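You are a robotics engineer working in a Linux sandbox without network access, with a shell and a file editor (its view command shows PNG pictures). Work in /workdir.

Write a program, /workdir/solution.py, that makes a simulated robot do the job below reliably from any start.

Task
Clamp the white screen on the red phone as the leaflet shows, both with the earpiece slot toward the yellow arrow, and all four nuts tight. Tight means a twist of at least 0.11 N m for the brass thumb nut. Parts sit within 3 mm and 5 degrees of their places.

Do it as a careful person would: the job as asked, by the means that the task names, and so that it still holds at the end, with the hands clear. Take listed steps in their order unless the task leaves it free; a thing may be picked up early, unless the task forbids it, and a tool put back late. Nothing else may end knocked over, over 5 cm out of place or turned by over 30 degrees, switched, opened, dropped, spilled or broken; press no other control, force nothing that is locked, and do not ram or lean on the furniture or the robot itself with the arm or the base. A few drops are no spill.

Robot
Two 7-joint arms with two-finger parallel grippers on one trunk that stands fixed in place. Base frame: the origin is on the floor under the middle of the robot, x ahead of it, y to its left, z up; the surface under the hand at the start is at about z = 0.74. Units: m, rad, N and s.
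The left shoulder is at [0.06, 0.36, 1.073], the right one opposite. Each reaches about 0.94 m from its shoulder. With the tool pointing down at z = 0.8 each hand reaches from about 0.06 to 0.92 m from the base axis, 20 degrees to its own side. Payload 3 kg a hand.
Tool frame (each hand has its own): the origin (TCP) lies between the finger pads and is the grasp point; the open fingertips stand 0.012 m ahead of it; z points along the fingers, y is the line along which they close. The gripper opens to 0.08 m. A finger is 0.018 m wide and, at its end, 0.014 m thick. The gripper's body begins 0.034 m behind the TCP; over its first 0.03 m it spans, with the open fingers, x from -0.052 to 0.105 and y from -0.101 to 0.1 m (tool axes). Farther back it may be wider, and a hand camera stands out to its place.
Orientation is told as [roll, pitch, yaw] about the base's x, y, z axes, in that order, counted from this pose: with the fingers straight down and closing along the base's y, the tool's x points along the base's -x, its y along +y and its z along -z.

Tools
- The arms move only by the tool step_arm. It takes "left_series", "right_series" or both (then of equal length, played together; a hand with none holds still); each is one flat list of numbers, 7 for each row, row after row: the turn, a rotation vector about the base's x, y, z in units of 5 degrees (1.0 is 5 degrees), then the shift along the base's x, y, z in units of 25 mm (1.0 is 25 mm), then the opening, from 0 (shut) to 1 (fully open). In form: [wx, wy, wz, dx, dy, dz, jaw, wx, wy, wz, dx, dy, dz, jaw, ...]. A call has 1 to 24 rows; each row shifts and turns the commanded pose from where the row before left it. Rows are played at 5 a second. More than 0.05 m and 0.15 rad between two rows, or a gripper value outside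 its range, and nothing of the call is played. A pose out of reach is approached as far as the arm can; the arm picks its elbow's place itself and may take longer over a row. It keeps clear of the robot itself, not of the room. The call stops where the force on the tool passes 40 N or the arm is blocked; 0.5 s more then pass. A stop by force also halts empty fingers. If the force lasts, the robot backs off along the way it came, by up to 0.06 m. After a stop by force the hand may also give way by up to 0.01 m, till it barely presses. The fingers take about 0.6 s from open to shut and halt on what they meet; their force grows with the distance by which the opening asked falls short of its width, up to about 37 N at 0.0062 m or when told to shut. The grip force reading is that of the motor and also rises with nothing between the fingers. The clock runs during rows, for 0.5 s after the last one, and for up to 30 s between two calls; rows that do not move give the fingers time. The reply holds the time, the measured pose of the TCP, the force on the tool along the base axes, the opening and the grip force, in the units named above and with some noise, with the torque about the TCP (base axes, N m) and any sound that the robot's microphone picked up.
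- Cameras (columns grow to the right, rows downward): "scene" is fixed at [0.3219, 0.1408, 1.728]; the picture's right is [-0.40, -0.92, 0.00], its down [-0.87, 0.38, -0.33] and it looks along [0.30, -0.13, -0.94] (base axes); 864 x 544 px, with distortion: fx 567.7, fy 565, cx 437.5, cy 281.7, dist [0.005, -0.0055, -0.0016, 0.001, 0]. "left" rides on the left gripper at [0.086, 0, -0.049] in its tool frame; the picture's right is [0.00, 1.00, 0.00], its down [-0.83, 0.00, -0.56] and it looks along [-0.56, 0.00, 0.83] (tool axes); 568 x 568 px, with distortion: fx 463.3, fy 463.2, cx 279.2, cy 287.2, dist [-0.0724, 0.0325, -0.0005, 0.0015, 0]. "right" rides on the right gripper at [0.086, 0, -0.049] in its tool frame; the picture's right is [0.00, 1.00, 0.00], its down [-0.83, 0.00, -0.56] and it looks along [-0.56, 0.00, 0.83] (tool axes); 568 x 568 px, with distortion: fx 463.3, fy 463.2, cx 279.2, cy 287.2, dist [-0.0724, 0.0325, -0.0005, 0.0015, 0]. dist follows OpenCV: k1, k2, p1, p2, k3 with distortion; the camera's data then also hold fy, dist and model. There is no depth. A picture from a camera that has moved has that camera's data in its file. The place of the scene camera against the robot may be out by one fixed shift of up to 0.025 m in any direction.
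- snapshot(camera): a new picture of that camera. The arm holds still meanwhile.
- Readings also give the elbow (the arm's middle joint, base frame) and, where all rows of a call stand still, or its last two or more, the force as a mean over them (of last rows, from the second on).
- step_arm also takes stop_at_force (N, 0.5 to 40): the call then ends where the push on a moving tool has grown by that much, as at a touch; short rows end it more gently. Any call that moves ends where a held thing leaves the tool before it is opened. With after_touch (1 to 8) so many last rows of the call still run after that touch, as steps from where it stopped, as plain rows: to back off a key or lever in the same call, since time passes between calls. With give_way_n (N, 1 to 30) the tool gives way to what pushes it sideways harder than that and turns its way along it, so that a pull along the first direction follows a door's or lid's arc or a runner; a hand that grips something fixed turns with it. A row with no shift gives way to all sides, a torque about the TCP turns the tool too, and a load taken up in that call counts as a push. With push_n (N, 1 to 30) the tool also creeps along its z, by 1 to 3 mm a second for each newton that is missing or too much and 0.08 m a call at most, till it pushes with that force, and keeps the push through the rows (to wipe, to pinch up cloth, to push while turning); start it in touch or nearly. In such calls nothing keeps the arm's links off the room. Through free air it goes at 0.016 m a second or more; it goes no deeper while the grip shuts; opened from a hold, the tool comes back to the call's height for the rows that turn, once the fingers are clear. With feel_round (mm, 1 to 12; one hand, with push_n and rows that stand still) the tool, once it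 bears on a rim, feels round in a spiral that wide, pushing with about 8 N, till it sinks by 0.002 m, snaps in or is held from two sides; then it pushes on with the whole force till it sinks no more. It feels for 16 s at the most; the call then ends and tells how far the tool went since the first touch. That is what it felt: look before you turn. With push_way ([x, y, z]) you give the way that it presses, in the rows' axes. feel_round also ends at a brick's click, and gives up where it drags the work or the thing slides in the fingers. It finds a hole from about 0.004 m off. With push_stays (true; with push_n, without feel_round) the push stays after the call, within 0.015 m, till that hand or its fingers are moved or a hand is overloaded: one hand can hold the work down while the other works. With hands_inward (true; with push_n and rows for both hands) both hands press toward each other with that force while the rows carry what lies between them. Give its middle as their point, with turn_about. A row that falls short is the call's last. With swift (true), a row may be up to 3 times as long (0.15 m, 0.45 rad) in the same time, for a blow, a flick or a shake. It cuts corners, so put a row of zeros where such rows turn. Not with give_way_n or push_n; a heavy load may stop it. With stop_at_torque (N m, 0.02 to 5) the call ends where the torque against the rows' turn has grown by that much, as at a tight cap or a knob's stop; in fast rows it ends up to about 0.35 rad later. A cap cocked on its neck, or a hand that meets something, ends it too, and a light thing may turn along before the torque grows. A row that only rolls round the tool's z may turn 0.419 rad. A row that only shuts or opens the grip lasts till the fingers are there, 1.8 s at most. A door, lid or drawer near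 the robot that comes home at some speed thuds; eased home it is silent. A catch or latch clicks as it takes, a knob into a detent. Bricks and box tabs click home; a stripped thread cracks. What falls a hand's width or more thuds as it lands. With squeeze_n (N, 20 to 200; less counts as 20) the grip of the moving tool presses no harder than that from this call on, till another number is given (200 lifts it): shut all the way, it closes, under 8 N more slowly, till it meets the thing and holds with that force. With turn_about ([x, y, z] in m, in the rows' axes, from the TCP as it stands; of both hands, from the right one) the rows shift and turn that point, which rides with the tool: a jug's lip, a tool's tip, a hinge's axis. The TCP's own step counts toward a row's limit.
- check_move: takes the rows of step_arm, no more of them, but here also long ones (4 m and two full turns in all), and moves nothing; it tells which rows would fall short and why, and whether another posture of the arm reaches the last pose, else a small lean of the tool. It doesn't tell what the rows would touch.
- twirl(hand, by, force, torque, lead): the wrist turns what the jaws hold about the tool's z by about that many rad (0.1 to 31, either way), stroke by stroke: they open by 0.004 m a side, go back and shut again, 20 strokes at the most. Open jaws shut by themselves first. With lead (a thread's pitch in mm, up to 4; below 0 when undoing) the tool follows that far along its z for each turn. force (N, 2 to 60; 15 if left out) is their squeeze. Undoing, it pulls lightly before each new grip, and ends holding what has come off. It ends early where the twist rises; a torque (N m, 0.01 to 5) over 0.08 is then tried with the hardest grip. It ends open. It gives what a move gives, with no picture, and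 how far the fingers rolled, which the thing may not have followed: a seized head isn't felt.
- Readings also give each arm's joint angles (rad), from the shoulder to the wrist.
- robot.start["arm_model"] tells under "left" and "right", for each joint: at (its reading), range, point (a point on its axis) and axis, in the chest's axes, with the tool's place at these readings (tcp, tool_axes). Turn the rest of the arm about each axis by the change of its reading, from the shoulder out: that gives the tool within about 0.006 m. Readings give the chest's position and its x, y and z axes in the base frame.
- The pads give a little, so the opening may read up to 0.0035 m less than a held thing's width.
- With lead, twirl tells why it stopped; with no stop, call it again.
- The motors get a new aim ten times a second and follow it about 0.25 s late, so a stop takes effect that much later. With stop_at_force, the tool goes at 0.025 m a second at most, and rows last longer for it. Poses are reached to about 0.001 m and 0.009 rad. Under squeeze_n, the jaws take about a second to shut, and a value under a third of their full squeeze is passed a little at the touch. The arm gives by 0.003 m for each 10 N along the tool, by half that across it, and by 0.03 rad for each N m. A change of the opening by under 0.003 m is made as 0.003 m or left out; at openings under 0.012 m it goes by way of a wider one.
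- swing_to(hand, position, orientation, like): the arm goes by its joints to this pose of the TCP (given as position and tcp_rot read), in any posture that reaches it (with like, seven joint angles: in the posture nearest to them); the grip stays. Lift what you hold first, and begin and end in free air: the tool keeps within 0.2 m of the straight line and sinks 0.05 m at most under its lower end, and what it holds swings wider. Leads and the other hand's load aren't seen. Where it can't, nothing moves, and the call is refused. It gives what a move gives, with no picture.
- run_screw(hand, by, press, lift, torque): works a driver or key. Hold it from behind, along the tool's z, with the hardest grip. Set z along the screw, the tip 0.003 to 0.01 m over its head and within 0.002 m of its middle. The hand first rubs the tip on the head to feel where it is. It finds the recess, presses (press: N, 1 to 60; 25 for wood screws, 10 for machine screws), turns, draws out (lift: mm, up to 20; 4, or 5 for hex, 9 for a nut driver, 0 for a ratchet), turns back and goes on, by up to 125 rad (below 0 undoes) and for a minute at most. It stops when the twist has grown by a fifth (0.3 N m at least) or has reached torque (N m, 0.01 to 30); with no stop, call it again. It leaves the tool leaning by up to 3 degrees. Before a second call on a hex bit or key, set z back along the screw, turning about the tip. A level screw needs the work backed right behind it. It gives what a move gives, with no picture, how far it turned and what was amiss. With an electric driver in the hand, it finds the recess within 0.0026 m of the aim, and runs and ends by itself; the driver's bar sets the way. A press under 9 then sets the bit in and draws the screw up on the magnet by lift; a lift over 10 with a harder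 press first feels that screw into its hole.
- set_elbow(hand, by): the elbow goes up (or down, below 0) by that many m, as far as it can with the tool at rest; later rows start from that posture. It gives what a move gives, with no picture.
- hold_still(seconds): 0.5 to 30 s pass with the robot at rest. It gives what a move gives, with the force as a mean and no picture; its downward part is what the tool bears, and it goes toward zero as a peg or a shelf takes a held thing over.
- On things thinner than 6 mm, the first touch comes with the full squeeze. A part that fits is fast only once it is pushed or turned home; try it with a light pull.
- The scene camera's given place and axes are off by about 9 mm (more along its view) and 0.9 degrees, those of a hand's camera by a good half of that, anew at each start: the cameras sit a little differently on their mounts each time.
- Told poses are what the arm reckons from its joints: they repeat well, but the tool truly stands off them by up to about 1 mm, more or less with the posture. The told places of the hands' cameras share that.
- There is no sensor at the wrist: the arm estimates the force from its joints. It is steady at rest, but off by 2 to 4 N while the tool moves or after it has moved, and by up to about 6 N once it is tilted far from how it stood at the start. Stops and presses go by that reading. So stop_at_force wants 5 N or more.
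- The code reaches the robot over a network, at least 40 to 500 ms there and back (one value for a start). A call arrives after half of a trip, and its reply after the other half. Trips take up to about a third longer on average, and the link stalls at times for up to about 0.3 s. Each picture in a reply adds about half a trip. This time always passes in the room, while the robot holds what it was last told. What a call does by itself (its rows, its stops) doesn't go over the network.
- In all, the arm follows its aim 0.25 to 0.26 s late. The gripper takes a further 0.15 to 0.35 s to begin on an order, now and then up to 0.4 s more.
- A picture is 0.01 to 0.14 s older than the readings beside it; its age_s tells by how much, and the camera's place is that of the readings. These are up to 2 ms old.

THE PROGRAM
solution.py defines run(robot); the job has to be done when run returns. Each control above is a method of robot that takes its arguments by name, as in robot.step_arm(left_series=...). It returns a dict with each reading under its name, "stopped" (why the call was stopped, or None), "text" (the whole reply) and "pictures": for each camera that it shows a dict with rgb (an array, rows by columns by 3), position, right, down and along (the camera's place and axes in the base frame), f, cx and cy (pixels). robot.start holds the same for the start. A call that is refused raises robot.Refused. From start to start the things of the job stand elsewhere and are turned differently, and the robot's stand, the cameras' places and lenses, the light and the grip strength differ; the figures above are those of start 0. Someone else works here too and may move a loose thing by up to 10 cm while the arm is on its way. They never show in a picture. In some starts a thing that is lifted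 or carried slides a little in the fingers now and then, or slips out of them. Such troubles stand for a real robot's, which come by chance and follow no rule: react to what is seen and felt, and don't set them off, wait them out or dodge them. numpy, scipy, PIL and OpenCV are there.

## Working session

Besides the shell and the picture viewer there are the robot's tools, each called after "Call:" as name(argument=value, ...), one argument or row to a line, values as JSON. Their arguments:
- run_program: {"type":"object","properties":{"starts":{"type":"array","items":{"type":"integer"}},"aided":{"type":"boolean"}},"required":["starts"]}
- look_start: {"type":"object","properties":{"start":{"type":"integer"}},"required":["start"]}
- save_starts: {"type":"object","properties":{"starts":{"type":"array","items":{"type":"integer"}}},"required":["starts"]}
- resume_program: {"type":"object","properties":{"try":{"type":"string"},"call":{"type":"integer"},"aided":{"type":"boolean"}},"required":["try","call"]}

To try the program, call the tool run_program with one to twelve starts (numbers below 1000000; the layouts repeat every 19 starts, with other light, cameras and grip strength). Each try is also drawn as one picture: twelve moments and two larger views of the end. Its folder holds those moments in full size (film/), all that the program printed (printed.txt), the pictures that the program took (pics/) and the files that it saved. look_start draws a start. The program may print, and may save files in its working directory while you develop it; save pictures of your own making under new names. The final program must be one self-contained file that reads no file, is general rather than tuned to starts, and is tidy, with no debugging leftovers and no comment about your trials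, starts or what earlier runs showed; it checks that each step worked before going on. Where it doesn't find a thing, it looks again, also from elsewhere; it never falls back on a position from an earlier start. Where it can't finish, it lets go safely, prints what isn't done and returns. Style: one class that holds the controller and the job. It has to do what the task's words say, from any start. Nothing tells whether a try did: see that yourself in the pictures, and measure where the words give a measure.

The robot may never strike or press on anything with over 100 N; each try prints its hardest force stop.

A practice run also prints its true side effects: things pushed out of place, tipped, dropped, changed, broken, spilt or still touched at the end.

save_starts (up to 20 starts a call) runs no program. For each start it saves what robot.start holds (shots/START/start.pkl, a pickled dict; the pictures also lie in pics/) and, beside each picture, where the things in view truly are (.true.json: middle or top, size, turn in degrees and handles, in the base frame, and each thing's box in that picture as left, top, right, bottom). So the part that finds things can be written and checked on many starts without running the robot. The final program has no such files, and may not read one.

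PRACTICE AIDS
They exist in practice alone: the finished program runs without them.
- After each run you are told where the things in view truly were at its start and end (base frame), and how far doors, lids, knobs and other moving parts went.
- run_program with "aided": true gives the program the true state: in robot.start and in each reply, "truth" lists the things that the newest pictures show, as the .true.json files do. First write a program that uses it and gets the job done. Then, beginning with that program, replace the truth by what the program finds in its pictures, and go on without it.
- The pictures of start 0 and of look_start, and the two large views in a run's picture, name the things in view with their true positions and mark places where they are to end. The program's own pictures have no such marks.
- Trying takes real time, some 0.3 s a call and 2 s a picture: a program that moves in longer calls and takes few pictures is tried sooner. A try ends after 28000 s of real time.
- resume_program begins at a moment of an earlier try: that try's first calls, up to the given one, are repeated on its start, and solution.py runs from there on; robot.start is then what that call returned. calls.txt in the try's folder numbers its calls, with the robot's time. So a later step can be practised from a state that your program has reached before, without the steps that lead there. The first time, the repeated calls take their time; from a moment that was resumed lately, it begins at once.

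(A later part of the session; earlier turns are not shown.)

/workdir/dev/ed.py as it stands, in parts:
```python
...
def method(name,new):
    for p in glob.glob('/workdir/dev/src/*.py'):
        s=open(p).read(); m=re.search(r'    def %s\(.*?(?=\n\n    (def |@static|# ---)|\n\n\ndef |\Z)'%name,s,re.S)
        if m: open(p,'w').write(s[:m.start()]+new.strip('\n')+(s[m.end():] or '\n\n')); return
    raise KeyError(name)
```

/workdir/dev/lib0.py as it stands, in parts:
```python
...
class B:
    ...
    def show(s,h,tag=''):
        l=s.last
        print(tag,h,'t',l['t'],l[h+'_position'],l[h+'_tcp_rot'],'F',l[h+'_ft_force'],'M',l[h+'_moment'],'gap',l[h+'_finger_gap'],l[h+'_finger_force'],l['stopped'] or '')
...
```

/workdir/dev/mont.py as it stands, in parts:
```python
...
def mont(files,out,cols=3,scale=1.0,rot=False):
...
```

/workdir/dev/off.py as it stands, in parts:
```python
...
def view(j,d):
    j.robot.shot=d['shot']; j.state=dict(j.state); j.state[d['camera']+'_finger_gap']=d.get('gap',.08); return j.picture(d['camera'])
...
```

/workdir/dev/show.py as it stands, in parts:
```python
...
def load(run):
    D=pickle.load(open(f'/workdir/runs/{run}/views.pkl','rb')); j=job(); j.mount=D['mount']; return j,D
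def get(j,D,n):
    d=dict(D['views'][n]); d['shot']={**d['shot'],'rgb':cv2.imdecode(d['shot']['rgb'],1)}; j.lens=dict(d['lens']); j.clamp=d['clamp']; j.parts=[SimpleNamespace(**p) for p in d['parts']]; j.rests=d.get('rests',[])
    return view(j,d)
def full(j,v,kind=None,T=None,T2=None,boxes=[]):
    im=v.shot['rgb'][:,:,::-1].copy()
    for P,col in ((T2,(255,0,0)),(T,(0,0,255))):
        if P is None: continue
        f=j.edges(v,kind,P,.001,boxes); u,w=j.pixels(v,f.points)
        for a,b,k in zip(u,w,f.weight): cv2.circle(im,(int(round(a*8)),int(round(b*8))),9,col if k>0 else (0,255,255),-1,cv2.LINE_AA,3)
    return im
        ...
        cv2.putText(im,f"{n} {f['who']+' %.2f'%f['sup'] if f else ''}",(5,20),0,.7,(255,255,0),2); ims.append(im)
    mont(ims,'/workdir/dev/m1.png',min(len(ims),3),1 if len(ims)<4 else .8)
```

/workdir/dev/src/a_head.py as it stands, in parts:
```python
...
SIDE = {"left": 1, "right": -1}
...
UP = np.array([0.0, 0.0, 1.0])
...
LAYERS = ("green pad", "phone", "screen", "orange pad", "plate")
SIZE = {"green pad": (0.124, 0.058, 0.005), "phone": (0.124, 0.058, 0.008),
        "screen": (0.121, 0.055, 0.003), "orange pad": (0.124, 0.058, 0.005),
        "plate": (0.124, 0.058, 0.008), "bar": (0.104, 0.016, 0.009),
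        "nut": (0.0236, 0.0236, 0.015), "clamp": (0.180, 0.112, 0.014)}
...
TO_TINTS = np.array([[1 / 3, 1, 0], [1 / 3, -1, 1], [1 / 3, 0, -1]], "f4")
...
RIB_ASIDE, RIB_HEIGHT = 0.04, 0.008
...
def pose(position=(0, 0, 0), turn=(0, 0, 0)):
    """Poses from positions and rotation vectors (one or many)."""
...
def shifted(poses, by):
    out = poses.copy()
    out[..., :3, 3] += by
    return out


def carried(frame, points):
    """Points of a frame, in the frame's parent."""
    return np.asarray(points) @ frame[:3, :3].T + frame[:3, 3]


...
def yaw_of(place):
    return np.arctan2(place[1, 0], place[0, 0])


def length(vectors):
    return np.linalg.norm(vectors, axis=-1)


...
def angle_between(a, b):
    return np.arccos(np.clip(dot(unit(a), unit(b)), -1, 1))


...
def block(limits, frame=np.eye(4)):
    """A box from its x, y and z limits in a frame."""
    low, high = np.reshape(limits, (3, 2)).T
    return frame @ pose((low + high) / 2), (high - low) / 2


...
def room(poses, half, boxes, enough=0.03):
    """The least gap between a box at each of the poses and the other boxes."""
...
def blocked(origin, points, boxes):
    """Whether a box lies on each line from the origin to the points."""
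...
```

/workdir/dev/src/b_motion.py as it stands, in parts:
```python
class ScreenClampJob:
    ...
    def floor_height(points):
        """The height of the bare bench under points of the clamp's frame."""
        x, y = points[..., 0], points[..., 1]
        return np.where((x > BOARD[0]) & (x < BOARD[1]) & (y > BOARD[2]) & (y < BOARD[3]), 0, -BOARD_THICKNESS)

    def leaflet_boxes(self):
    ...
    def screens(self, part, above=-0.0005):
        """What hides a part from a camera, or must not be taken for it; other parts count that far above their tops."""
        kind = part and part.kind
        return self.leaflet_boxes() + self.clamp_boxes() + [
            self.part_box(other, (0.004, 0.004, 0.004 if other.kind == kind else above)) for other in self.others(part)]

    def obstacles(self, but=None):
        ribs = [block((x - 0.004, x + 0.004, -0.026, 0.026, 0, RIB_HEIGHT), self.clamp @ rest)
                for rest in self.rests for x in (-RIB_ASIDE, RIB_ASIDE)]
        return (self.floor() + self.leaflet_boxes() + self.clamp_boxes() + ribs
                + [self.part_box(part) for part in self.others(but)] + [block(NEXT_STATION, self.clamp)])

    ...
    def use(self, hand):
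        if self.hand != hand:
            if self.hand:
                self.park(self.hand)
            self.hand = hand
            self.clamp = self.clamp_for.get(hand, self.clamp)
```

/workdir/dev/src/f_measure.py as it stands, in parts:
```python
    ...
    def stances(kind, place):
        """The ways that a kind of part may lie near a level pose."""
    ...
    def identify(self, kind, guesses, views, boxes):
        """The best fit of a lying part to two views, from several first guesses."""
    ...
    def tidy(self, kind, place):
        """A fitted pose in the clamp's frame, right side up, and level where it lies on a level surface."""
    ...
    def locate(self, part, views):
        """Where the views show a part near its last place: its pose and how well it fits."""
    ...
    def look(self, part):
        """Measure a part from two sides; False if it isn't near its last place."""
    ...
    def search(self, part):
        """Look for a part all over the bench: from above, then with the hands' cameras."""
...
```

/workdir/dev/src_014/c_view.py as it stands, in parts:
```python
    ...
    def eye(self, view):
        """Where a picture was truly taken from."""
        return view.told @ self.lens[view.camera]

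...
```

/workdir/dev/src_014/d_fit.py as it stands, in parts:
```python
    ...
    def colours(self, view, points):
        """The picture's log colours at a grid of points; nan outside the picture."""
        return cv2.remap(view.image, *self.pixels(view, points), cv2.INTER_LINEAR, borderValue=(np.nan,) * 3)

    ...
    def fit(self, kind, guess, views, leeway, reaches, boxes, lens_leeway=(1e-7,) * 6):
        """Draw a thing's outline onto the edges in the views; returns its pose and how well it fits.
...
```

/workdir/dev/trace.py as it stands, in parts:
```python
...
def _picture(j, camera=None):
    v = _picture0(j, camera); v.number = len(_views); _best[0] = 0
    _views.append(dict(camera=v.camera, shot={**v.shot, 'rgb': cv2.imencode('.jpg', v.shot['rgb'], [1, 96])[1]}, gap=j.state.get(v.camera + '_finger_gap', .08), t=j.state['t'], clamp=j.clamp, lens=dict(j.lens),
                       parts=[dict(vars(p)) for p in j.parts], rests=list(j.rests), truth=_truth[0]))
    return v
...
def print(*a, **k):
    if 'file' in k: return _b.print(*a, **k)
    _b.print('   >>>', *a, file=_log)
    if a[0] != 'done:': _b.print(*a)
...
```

```bash
cd /workdir; cat dev/truth.py; ls shots | tr '\n' ' '; nproc; cat > dev/t16.py <<'E'
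exec(open('/workdir/dev/show.py').read().split("if __name__")[0])
import glob
def shares(j,v,kind,place):
    half=np.array(SIZE[kind])/2*(0.9,0.85,0) if kind in LAYERS else np.array(SIZE[kind])/2*((0.7,0.4,0) if kind=='bar' else (0.6,0.6,0))
    g=np.array([[(x,y,SIZE[kind][2]/2*(kind in LAYERS)) for x in np.linspace(-1,1,24)*half[0]] for y in np.linspace(-1,1,9)*half[1]])
    P=carried(place,g); t=(j.colours(v,P)-np.median(v.image[::8,::8].reshape(-1,3),0))@TO_TINTS
    t=t.reshape(-1,3); ok=np.isfinite(t).all(1)&~blocked(j.eye(v)[:3,3],P.reshape(-1,3),v.fingers+j.leaflet_boxes()); t=t[ok]
    if len(t)<40: return None
    return t
R={}
for d in sorted(glob.glob('/workdir/runs/01[45]_start*')):
    run=os.path.basename(d); j,D=load(run)
    for f in D['fits']:
        if f['who']!='pick' or f['sup']<.45: continue
        v=get(j,D,f['number']); t=shares(j,v,f['kind'],f['place'])
        if t is not None: R.setdefault(f['kind'],[]).append((run,f['number'],t))
pickle.dump(R,open('/tmp/tints.pkl','wb'))
for k,L in R.items():
    A=np.array([[np.mean((t[:,1]<-.2)&(t[:,2]>.1)),np.mean(t[:,2]>.4),np.mean(t[:,0]<-.25),np.mean(t[:,0]>.2),*np.median(t,0)] for _,_,t in L])
    print(k,len(L)); print(np.round(np.percentile(A,[0,5,50,95,100],axis=0),2))
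E
python3 dev/t16.py
```

```text
import json,os,re
CL={**{k:(.669,0) for k in (0,4,7,10,11)},**{k:(.669,.05) for k in (2,6,9,13,14,15,16,17)},3:(.669,.1),8:(.669,-.05),12:(.669,-.05),5:(.719,0),1:(.769,.15),18:(.769,.1)}
NAMES={'green rubber pad':'green pad','red phone body':'phone','white phone screen':'screen','orange rubber pad':'orange pad','aluminium pressure plate':'plate','black clamp bar':'bar','brass thumb nut':'nut'}
def layout(s):
    s%=19; T={}
    for ss in [x for x in list(range(23))+[37,39,1001,1002] if x%19==s]:
        for c in ('scene','left','right'):
            for t in json.load(open(f'/workdir/shots/{ss}/pics/000_{c}.true.json'))['things']:
                if t['name'] in NAMES: T[(t['name'],tuple(round(x,2) for x in t['centre'][:2]))]=dict(t,kind=NAMES[t['name']])
    return CL[s],list(T.values())
def start_number(): return int(re.search(r'start(\d+)',os.getcwd()).group(1))
if __name__=='__main__': print([len(layout(s)[1]) for s in range(19)])
0 1 10 1001 1002 11 12 13 14 15 16 17 18 19 2 20 21 22 3 37 39 4 5 6 7 8 9 2
green pad 36
[[ 1.    0.    0.    0.   -0.48 -0.56  0.26]
 [ 1.    0.    0.02  0.   -0.45 -0.54  0.27]
 [ 1.    0.    0.12  0.   -0.11 -0.39  0.29]
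 [ 1.    0.    1.    0.   -0.07 -0.37  0.37]
 [ 1.    0.05  1.    0.   -0.06 -0.33  0.38]]
phone 24
[[ 0.13  0.    0.25  0.01 -0.38 -0.03 -0.01]
 [ 0.15  0.    0.34  0.03 -0.36 -0.03  0.01]
 [ 0.16  0.    0.48  0.24 -0.22  0.    0.02]
 [ 0.16  0.    0.55  0.31 -0.05  0.06  0.06]
 [ 0.16  0.    0.6   0.31  0.03  0.08  0.07]]
screen 22
[[ 0.    0.    0.55  0.11 -1.16  0.   -0.  ]
 [ 0.    0.    0.55  0.11 -1.15  0.01  0.01]
 [ 0.    0.    0.65  0.28 -0.65  0.03  0.02]
 [ 0.    0.    0.79  0.35 -0.46  0.04  0.03]
 [ 0.    0.    0.79  0.36 -0.44  0.04  0.04]]
orange pad 19
[[ 0.    1.    0.    0.   -0.13  0.39  0.62]
 [ 0.    1.    0.    0.   -0.12  0.41  0.63]
 [ 0.    1.    0.06  0.   -0.07  0.48  0.66]
 [ 0.    1.    0.17  0.   -0.03  0.51  0.7 ]
 [ 0.    1.    0.19  0.   -0.03  0.52  0.7 ]]
plate 35
[[ 0.    0.    0.    0.36  0.16 -0.01 -0.03]
 [ 0.    0.    0.    0.57  0.22 -0.01 -0.03]
 [ 0.    0.    0.    0.94  0.54  0.01 -0.01]
 [ 0.    0.    0.02  1.    0.78  0.02  0.03]
 [ 0.    0.    0.03  1.    0.8   0.04  0.04]]
bar 77
[[ 0.    0.    0.49  0.   -0.8   0.01 -0.02]
 [ 0.    0.    0.93  0.   -0.79  0.01 -0.01]
 [ 0.    0.    1.    0.   -0.52  0.03  0.01]
 [ 0.    0.    1.    0.   -0.33  0.04  0.03]
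 [ 0.    0.    1.    0.01 -0.23  0.05  0.08]]
nut 78
[[ 0.    0.88  0.13  0.   -0.94  0.21  0.69]
 [ 0.    0.89  0.21  0.   -0.73  0.22  0.73]
 [ 0.    0.93  0.31  0.   -0.21  0.25  0.81]
 [ 0.    1.    1.    0.    0.01  0.26  0.84]
 [ 0.    1.    1.    0.19  0.1   0.33  0.97]]
```

```bash
cd /workdir; cp -r dev/src dev/src_015; python3 - <<'E'
import sys; sys.path.insert(0,'/workdir/dev'); from ed import sub, method
sub('''# What tells a thing's front end''','''# The least and the most of a part's top that is green, that is yellow and that is black.
SHARES = {"green pad": ((0.6, 0, 0), (1, 0.3, 0.3)), "orange pad": ((0, 0.6, 0), (0.3, 1, 0.3)),
          "phone": ((0.06, 0, 0), (0.4, 0.3, 1)), "screen": ((0, 0, 0.1), (0.06, 0.3, 1)),
          "plate": ((0, 0, 0), (0.06, 0.3, 0.2)), "bar": ((0, 0, 0.4), (0.2, 0.3, 1)),
          "nut": ((0, 0.5, 0), (0.3, 1, 0.4))}
# What tells a thing's front end''')
sub('''    def front_forward(self, kind, place, views):''','''    def resembles(self, kind, place, views, boxes):
        """Whether the colours that the views show at a pose are those of a kind of part."""
        inner = np.array(SIZE[kind]) / 2 * ((0.9, 0.85, 1) if kind in LAYERS else (0.7, 0.4, 0))
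        points = carried(place, inner * list(product(np.linspace(-1, 1, 24), np.linspace(-1, 1, 9), (1,))))
        tints = np.vstack([(self.colours(view, points[None])[0] - view.grey)[
            ~blocked(self.eye(view)[:3, 3], points, view.fingers + boxes)] for view in views]) @ TO_TINTS
        light, red, yellow = tints[np.isfinite(tints).all(1)].T
        if len(light) < 40:
            return False
        shares = np.mean([(red < -0.2) & (yellow > 0.1), yellow > 0.4,
                          (light < -0.17) & (np.abs(red) < 0.17) & (np.abs(yellow) < 0.22)], 1)
        least, most = SHARES[kind]
        return bool(np.all((shares >= least) & (shares <= most)))

    def front_forward(self, kind, place, views):''')
sub('''        if camera in SIDE:
            view.tool''','''        view.grey = np.median(view.image[::8, ::8], (0, 1))
        if camera in SIDE:
            view.tool''')
sub('''            return place, support - 30 * np.clip(sunk - 0.003, 0, 0.005)
''','''            sunk = max(sunk, -room(place[None], np.array(SIZE[kind]) / 2, self.leaflet_boxes())[0] - 0.004)
            support -= 30 * np.clip(sunk - 0.003, 0, 0.005)
            return place, support if self.resembles(kind, place, views, boxes) else support / 2
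''')
sub('''                found.append((score * support, np.linalg.inv(self.clamp) @ place))''','''                score *= support if self.resembles(kind, place, [view], boxes) else support / 3
                found.append((score, np.linalg.inv(self.clamp) @ place))''')
sub('''("green pad", "orange pad", "screen", "phone", "plate", "bar", "nut")''','''("green pad", "orange pad", "phone", "screen", "plate", "bar", "nut")''')
sub('''        for part in self.parts:
            if part.pose is None:
                self.search(part)
            if part.kind in LAYERS:''','''        layers = [part for part in self.parts if part.kind in LAYERS and part.pose is not None]
        for part in sorted(layers, key=lambda part: SIDE[self.hand] * part.pose[0, 3]):
            self.use("left" if (self.clamp @ part.pose)[1, 3] > 0 else "right")
            if not self.look(part):
                part.pose = None
        for part in self.parts:
            if part.pose is None:
                self.search(part)
            if part.kind in LAYERS:''')
sub('''and note roughly where the parts lie."""''','''and note where the parts lie."""''')
E
cat > dev/t17.py <<'E'
# replay every locate of the aided runs and compare with the truth
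exec(open('/workdir/dev/show.py').read().split("if __name__")[0])
import re,glob
NAMES=truth.NAMES
for run in sys.argv[1:]:
    j,D=load(run); drop=0
    for l in open(f'/workdir/runs/{run}/trace.txt'):
        if 'slipped out' in l or 'no longer' in l or 'did not close' in l: drop=1
        m=re.search(r'locate -> (.*?) \[(.*?)\].* sup (\S+) pics \[(\d+), (\d+)\]',l)
        if not m: continue
        kind=m[1]; a,b=int(m[4]),int(m[5]); was=drop; drop=0
        if not was and float(m[3])>.56: continue
        va=get(j,D,a); vb=get(j,D,b)
        eye=j.eye(vb); C=[p for p in j.parts if p.kind==kind and p.pose is not None and p.seat is None] or [p for p in j.parts if p.kind==kind and p.pose is not None]
        part=min(C,key=lambda p:angle_between((j.clamp@p.pose)[:3,3]-eye[:3,3],eye[:3,2]))
        t0=time.process_time(); P,s=j.locate(part,[va,vb]); dt=time.process_time()-t0
        T=[t for t in D['views'][b]['truth']+D['views'][a]['truth'] if NAMES.get(t['name'])==kind]
        t=min(T,key=lambda t:length(np.array(t['centre'])-P[:3,3])) if T else None
        err=length(np.array(t['centre'])-P[:3,3])*1000 if t else -1
        flag='' if 0<=err<4 and s>.48 else '   <<<<< FALSE' if s>.39 and not 0<=err<4 else '   << miss'
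        if flag or float(m[3])<.5: print(run,kind,a,b,'old',m[3],f'new {s:.2f} err {err:.1f} cpu {dt:.1f}',np.round((np.linalg.inv(j.clamp)@P)[:3,3]*1000),t and (np.round(carried(np.linalg.inv(j.clamp),t['centre'])*1000),t['tilt']),flag,flush=True)
        else: print('.',end='',flush=True)
E
export OMP_NUM_THREADS=1 OPENBLAS_NUM_THREADS=1; (python3 dev/t17.py 015_start{5,11,18,7,8,16} > /tmp/a.txt 2>&1 &  python3 dev/t17.py 015_start{1,2,12,13,14} > /tmp/b.txt 2>&1; wait); cat /tmp/a.txt /tmp/b.txt
```

```text
Still running in the background as job /tmp/bash_jobs.1000/5c32ac3c8823 (pid 5010).
```

```bash
cat /tmp/bash_jobs.1000/5c32ac3c8823/stdout /tmp/bash_jobs.1000/5c32ac3c8823/stderr
```

```text
....015_start5 plate 61 62 old 0.48 new 0.48 err 3.3 cpu 16.9 [-124. -227.    1.] (array([-124., -227.,   -2.]), 0)    << miss
015_start5 plate 62 63 old 0.51 new 0.51 err 6.3 cpu 5.7 [-124. -228.    4.] (array([-124., -227.,   -2.]), 0)    <<<<< FALSE
....015_start5 bar 87 88 old 0.43 new 0.34 err 146.8 cpu 37.2 [-25. 142.   7.] (array([-36.,   1.,  46.]), 0)    << miss
......015_start11 bar 64 65 old 0.49 new 0.70 err 1.6 cpu 30.8 [-37.  -0.  46.] (array([-37.,  -1.,  47.]), 0) 
.015_start11 bar 66 67 old 0.45 new 0.44 err 162.3 cpu 30.6 [ 44. 138.  21.] (array([-37.,  -1.,  47.]), 0)    <<<<< FALSE
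.015_start18 green pad 16 17 old 0.69 new 0.34 err 0.9 cpu 7.2 [-0. -0. 17.] (array([ 1.,  0., 16.]), 0)    << miss
.....015_start18 bar 61 62 old 0.48 new 0.51 err 1.2 cpu 38.8 [-35.  -3.  65.] (array([-36.,  -3.,  66.]), 0) 
015_start18 bar 62 63 old 0.46 new 0.36 err 159.7 cpu 37.9 [-51. 146.  10.] (array([-34.,  -3.,  66.]), 0)    << miss
.015_start18 bar 69 70 old 0.39 new 0.35 err 118.1 cpu 27.9 [ 71. 127.  26.] (array([82., 10., 18.]), 180)    << miss
015_start18 bar 70 71 old 0.42 new 0.33 err 101.1 cpu 34.2 [-15.  95.  48.] (array([-34.,  -3.,  66.]), 0)    << miss
......015_start7 bar 61 62 old 0.61 new 0.41 err 2.4 cpu 33.2 [124. -27.  13.] (array([126., -27.,  13.]), 0)    << miss
.............015_start8 nut 108 109 old 0.54 new 0.44 err 18.3 cpu 13.3 [-50.  98.  24.] (array([-57.,  99.,   7.]), 0)    <<<<< FALSE
..........015_start16 nut 91 92 old 0.49 new 0.47 err 3.2 cpu 14.2 [  8. -84.  12.] (array([  5., -84.,  11.]), 90)    << miss
........015_start1 bar 74 75 old 0.49 new 0.68 err 2.6 cpu 25.6 [-35.  -0.  45.] (array([-36.,   1.,  47.]), 0) 
...........................................015_start13 nut 121 122 old 0.49 new 0.69 err 1.4 cpu 9.7 [32. 48. 64.] (array([33., 48., 64.]), 0) 
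.........
```

```bash
cd /workdir; cat > /tmp/v.py <<'E'
exec(open('/workdir/dev/show.py').read().split("if __name__")[0])
ims=[]
for a in sys.argv[1:]:
    run,ns=a.split(':'); j,D=load(run)
    for n in map(int,ns.split(',')):
        v=get(j,D,n); im=full(j,v); cv2.putText(im,f"{run} {n} {np.round(v.grey@TO_TINTS,2)}",(5,20),0,.6,(255,255,0),2); ims.append(im)
mont(ims,'/workdir/dev/m1.png',4,.8)
E
python3 /tmp/v.py 015_start18:16,17,61,62 015_start5:62,63,85,86 015_start11:66,67 015_start7:61,62
```

```text
(no output)
```

View /workdir/dev/m1.png

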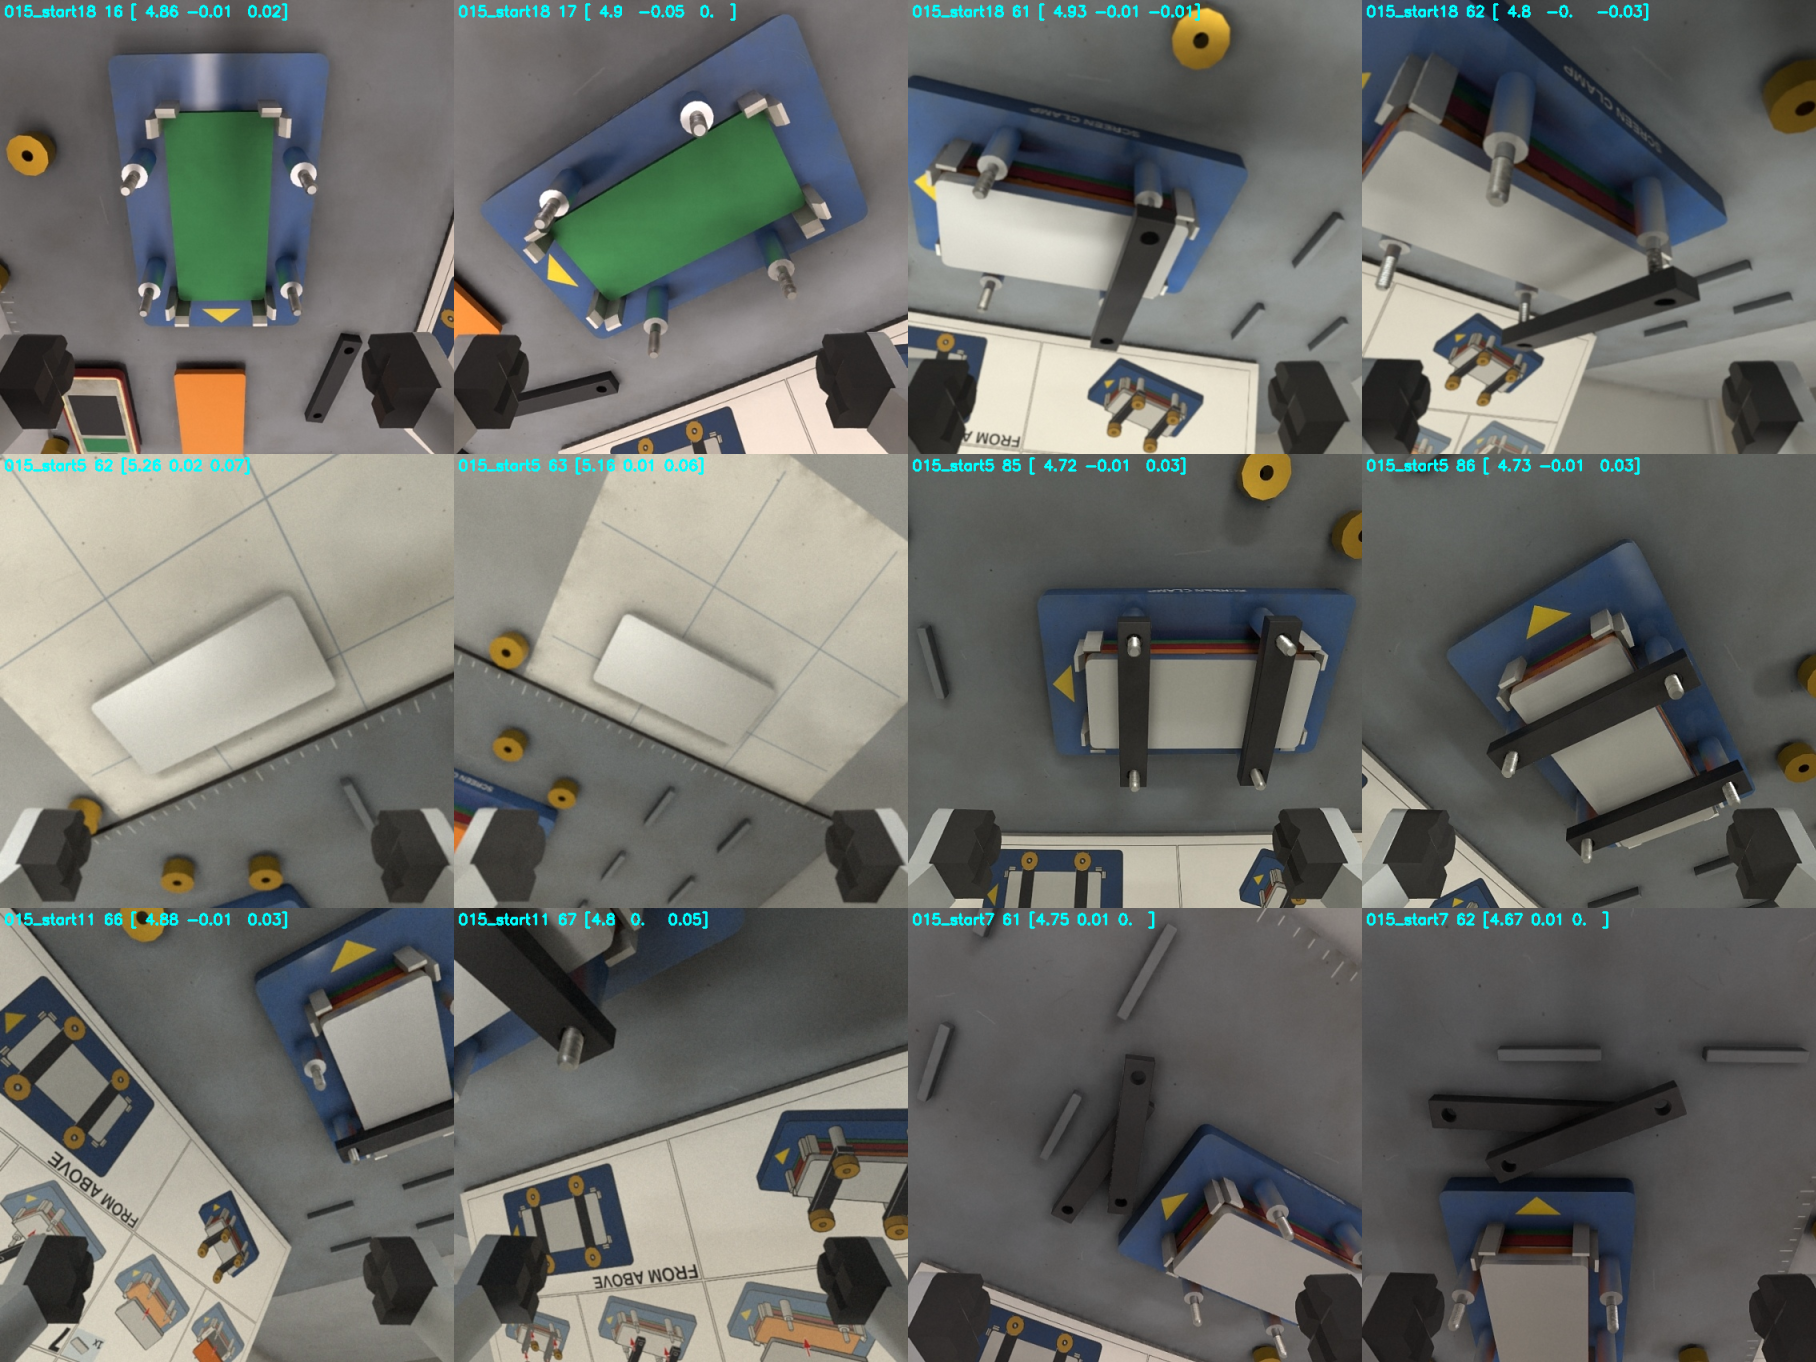

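```bash
cd /workdir; python3 - <<'E'
import sys; sys.path.insert(0,'/workdir/dev'); from ed import sub, method
sub('''(red < -0.2) & (yellow > 0.1), yellow > 0.4,''','''(red < -0.2) & (yellow > 0.1), (red > 0) & (yellow > 0.4),''')
sub('''def blocked(origin, points, boxes):''','''def gap_under(kind, place, boxes):
    """How far a part at a pose could sink before it meets one of the boxes."""
    drops = np.arange(-0.008, 0.012, 0.00025)
    half = np.array(SIZE[kind]) / 2 - (0.002, 0.002, 0)
    free = room(pose(np.outer(-drops, UP)) @ place, half, boxes, 0.001) > 0
    return drops[-1 if free.all() else np.argmin(free)]


def laid_flat(kind, place, boxes, leeway):
    """The pose, levelled and set on what is under it, if no end of the part moves more than the leeway; else None."""
    flat = pose(place[:3, 3], yaw_of(place) * UP) @ pose(turn=(np.pi * (place[2, 2] < 0), 0, 0))
    gap = gap_under(kind, flat, boxes)
    level = abs(place[2, 2]) > 0.9 and np.all(np.abs(place[2, :2]) * SIZE[kind][:2] < leeway)
    return shifted(flat, -gap * UP) if level and abs(gap) < leeway else None


def blocked(origin, points, boxes):''')
method('identify','''    def identify(self, part, guesses, views):
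        """The best fit of a lying part to two views, from several first guesses."""
        kind, boxes, solids = part.kind, self.screens(part), self.obstacles(part)

        def fitted(guess, reaches, leeway=(0.15, 0.15, 0.1, 0.006, 0.006, 0.006)):
            place, support = self.fit(kind, guess, views, leeway, reaches, boxes)
            points = carried(np.linalg.inv(self.clamp) @ place, self.outlines[kind][:, 0])
            sunk = max(np.max(self.floor_height(points) - points[:, 2]),
                       -room(place[None], np.array(SIZE[kind]) / 2, self.leaflet_boxes())[0] - 0.004)
            afloat = gap_under(kind, place, solids) if kind in self.rests or kind not in LAYERS else 0
            support -= 30 * np.clip(max(sunk, afloat) - 0.003, 0, 0.005)
            return place, support if self.resembles(kind, place, views, boxes) else support / 2

        schedules = [(0.003, 0.002, 0.001), (0.006, 0.004, 0.003, 0.002, 0.001)][:1 if kind == "nut" else 2]
        fits = sorted((fitted(*start) for start in product(guesses, schedules)), key=lambda fit: -fit[1])
        fits = [fitted(place, (0.002, 0.001, 0.001)) for place, _ in fits[:3]]
        for flat in [laid_flat(kind, place, solids, 0.0075) for place, _ in fits]:
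            if flat is not None:
                fits.append(fitted(flat, (0.003, 0.002, 0.001, 0.001), (0.003, 0.003, 0.1, 0.006, 0.006, 0.0003)))
        place, support = max(fits, key=lambda fit: fit[1])
        return self.front_forward(kind, place, views), support
''')
method('tidy','''    def tidy(self, part, place):
        """A fitted pose in the clamp's frame, right side up, and level where it lies on a level surface."""
        if part.kind == "nut":
            axis = place[:3, 2]
            place = (pose(place[:3, 3], np.arctan2(axis[1], axis[0]) * UP)
                     @ pose(turn=(0, angle_between(axis, UP), 0)))
        elif place[2, 2] < 0:
            place = place @ pose(turn=(np.pi, 0, 0))
        flat = laid_flat(part.kind, place, self.obstacles(part), 0.0028)
        return np.linalg.inv(self.clamp) @ (place if flat is None else flat)
''')
sub('''        kind, boxes, last = part.kind, self.screens(part), self.clamp @ part.pose
        best = self.identify(kind, [last], views, boxes)''','''        kind, last = part.kind, self.clamp @ part.pose
        best = self.identify(part, [last], views)''')
sub('''self.identify(kind, self.stances(kind, shifted(place, -0.003 * UP)), views, boxes)''','''self.identify(part, self.stances(kind, shifted(place, -0.003 * UP)), views)''')
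sub('''self.identify(kind, guesses, views, boxes), key''','''self.identify(part, guesses, views), key''')
sub('''self.tidy(part.kind, place)''','''self.tidy(part, place)''')
sub('''        self.rests = []''','''        self.rests = {}''')
sub('''block((x - 0.004, x + 0.004, -0.026, 0.026, 0, RIB_HEIGHT), self.clamp @ rest)
                for rest in self.rests for''','''block((x - 0.005, x + 0.005, -0.026, 0.026, 0, RIB_HEIGHT), self.clamp @ rest)
                for rest in self.rests.values() for''')
sub('''                self.rests.append(pose((*part.pose[:2, 3], 0), yaw_of(part.pose) * UP))''','''                self.rests[part.kind] = pose((*part.pose[:2, 3], 0), yaw_of(part.pose) * UP)
                part.pose = self.tidy(part, self.clamp @ part.pose)''')
E
sed -i "s/j.rests=d.get('rests',\[\])/j.rests=d.get('rests',{}); j.rests=j.rests if isinstance(j.rests,dict) else dict(zip(('green pad','orange pad','screen','phone','plate'),j.rests))/" dev/show.py; sed -i "s/rests=list(j.rests)/rests=dict(j.rests)/" dev/trace.py; grep -n "rests" dev/t8.py; cat dev/t8.py | head -40
```

```text
15:        if k in LAYERS: j.rests.append(pose((*L[:2,3],.004),turn_of(L)[2]*UP))
exec(open('/workdir/dev/off.py').read())
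import resource
def setup(s):
    j=job(); c,T=truth.layout(s); C0=pose((c[0],c[1],.746),(0,0,-np.pi/2)); j.clamp=C0
    for t in T:
        k=t['kind']; P=pose(t['centre'],(0,0,np.radians(t['yaw']+(90 if k=='bar' else 0)))); L=np.linalg.inv(C0)@P
        if t['tilt']:
            a=np.radians(t['tilt'])
            if k=='nut':
                out=(0,-1,0) if abs(L[1,3]+.17)<abs(abs(L[0,3])-.34) else (np.sign(L[0,3]),0,0)
                L=pose(L[:3,3],np.cross(UP,out)*a)
            else: L=max((L@pose(turn=(g*a,0,0)) for g in (1,-1)),key=lambda Q: room((C0@Q)[None],np.array(SIZE[k])/2,j.floor())[0])
        L=j.tidy(k,C0@L)
        j.parts.append(SimpleNamespace(kind=k,measured=True,seat=None,hold=None,pose=L))
        if k in LAYERS: j.rests.append(pose((*L[:2,3],.004),turn_of(L)[2]*UP))
    return j
def desc(j,plan):
    t=plan.take; a=j.posture(t.hand,t.tool); g=plan.goal.local
    return f"{t.hand[0]} c{plan.cost:.1f} lean{np.degrees(length(a.lean)):.0f} sl{1000*np.abs(np.linalg.inv(t.hold)[0,3]):.0f} sk{np.degrees(t.askew):.0f} gap{1000*t.gap:.0f}"+('' if g.seat is not None else f" ->{np.round(g.pose[:2,3],2)} t{np.degrees(angle_between(g.pose[:3,2],UP)):.0f}")
def sim(s):
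    j=setup(s); log=[]
    j.use=lambda h: setattr(j,'hand',h); j.measure=lambda p: None
    def carry(part,plan):
        j.hand=plan.take.hand; g=plan.goal.local
        if g.seat is None or plan.cost>1.0: log.append(part.kind+' '+str(np.round(part.pose[:2,3],2))+' '+desc(j,plan))
        L=g.pose.copy()
        if g.seat is None:
            tilt=angle_between(L[:3,2],UP)
            if tilt>.05 and not(part.kind=='nut' and tilt>1): L=pose((*L[:2,3],j.floor_height(L[:3,3])+SIZE[part.kind][2]/2),np.arctan2(L[1,0],L[0,0])*UP)
        part.pose=L; part.seat=g.seat
    def slide(part,plan):
        log.append(f'slide {part.kind} {plan.hand} {plan.way} lean {j.posture(plan.hand,plan.tool).lean}'); part.pose=np.linalg.inv(j.clamp)@shifted(j.clamp@part.pose,plan.way)
    j.slide=slide; j.carry_out=carry; j.seated=lambda p: True
    t0=time.time()
    try:
        j.free_the_nuts(); log.append('|')
        for k,n in COUNT.items():
            for seat in range(n): j.install(k,seat)
    except LookupError as e: log.append('FAIL '+str(e))
    print(s,round(time.time()-t0),resource.getrusage(0).ru_maxrss//1000,'MB'); 
```

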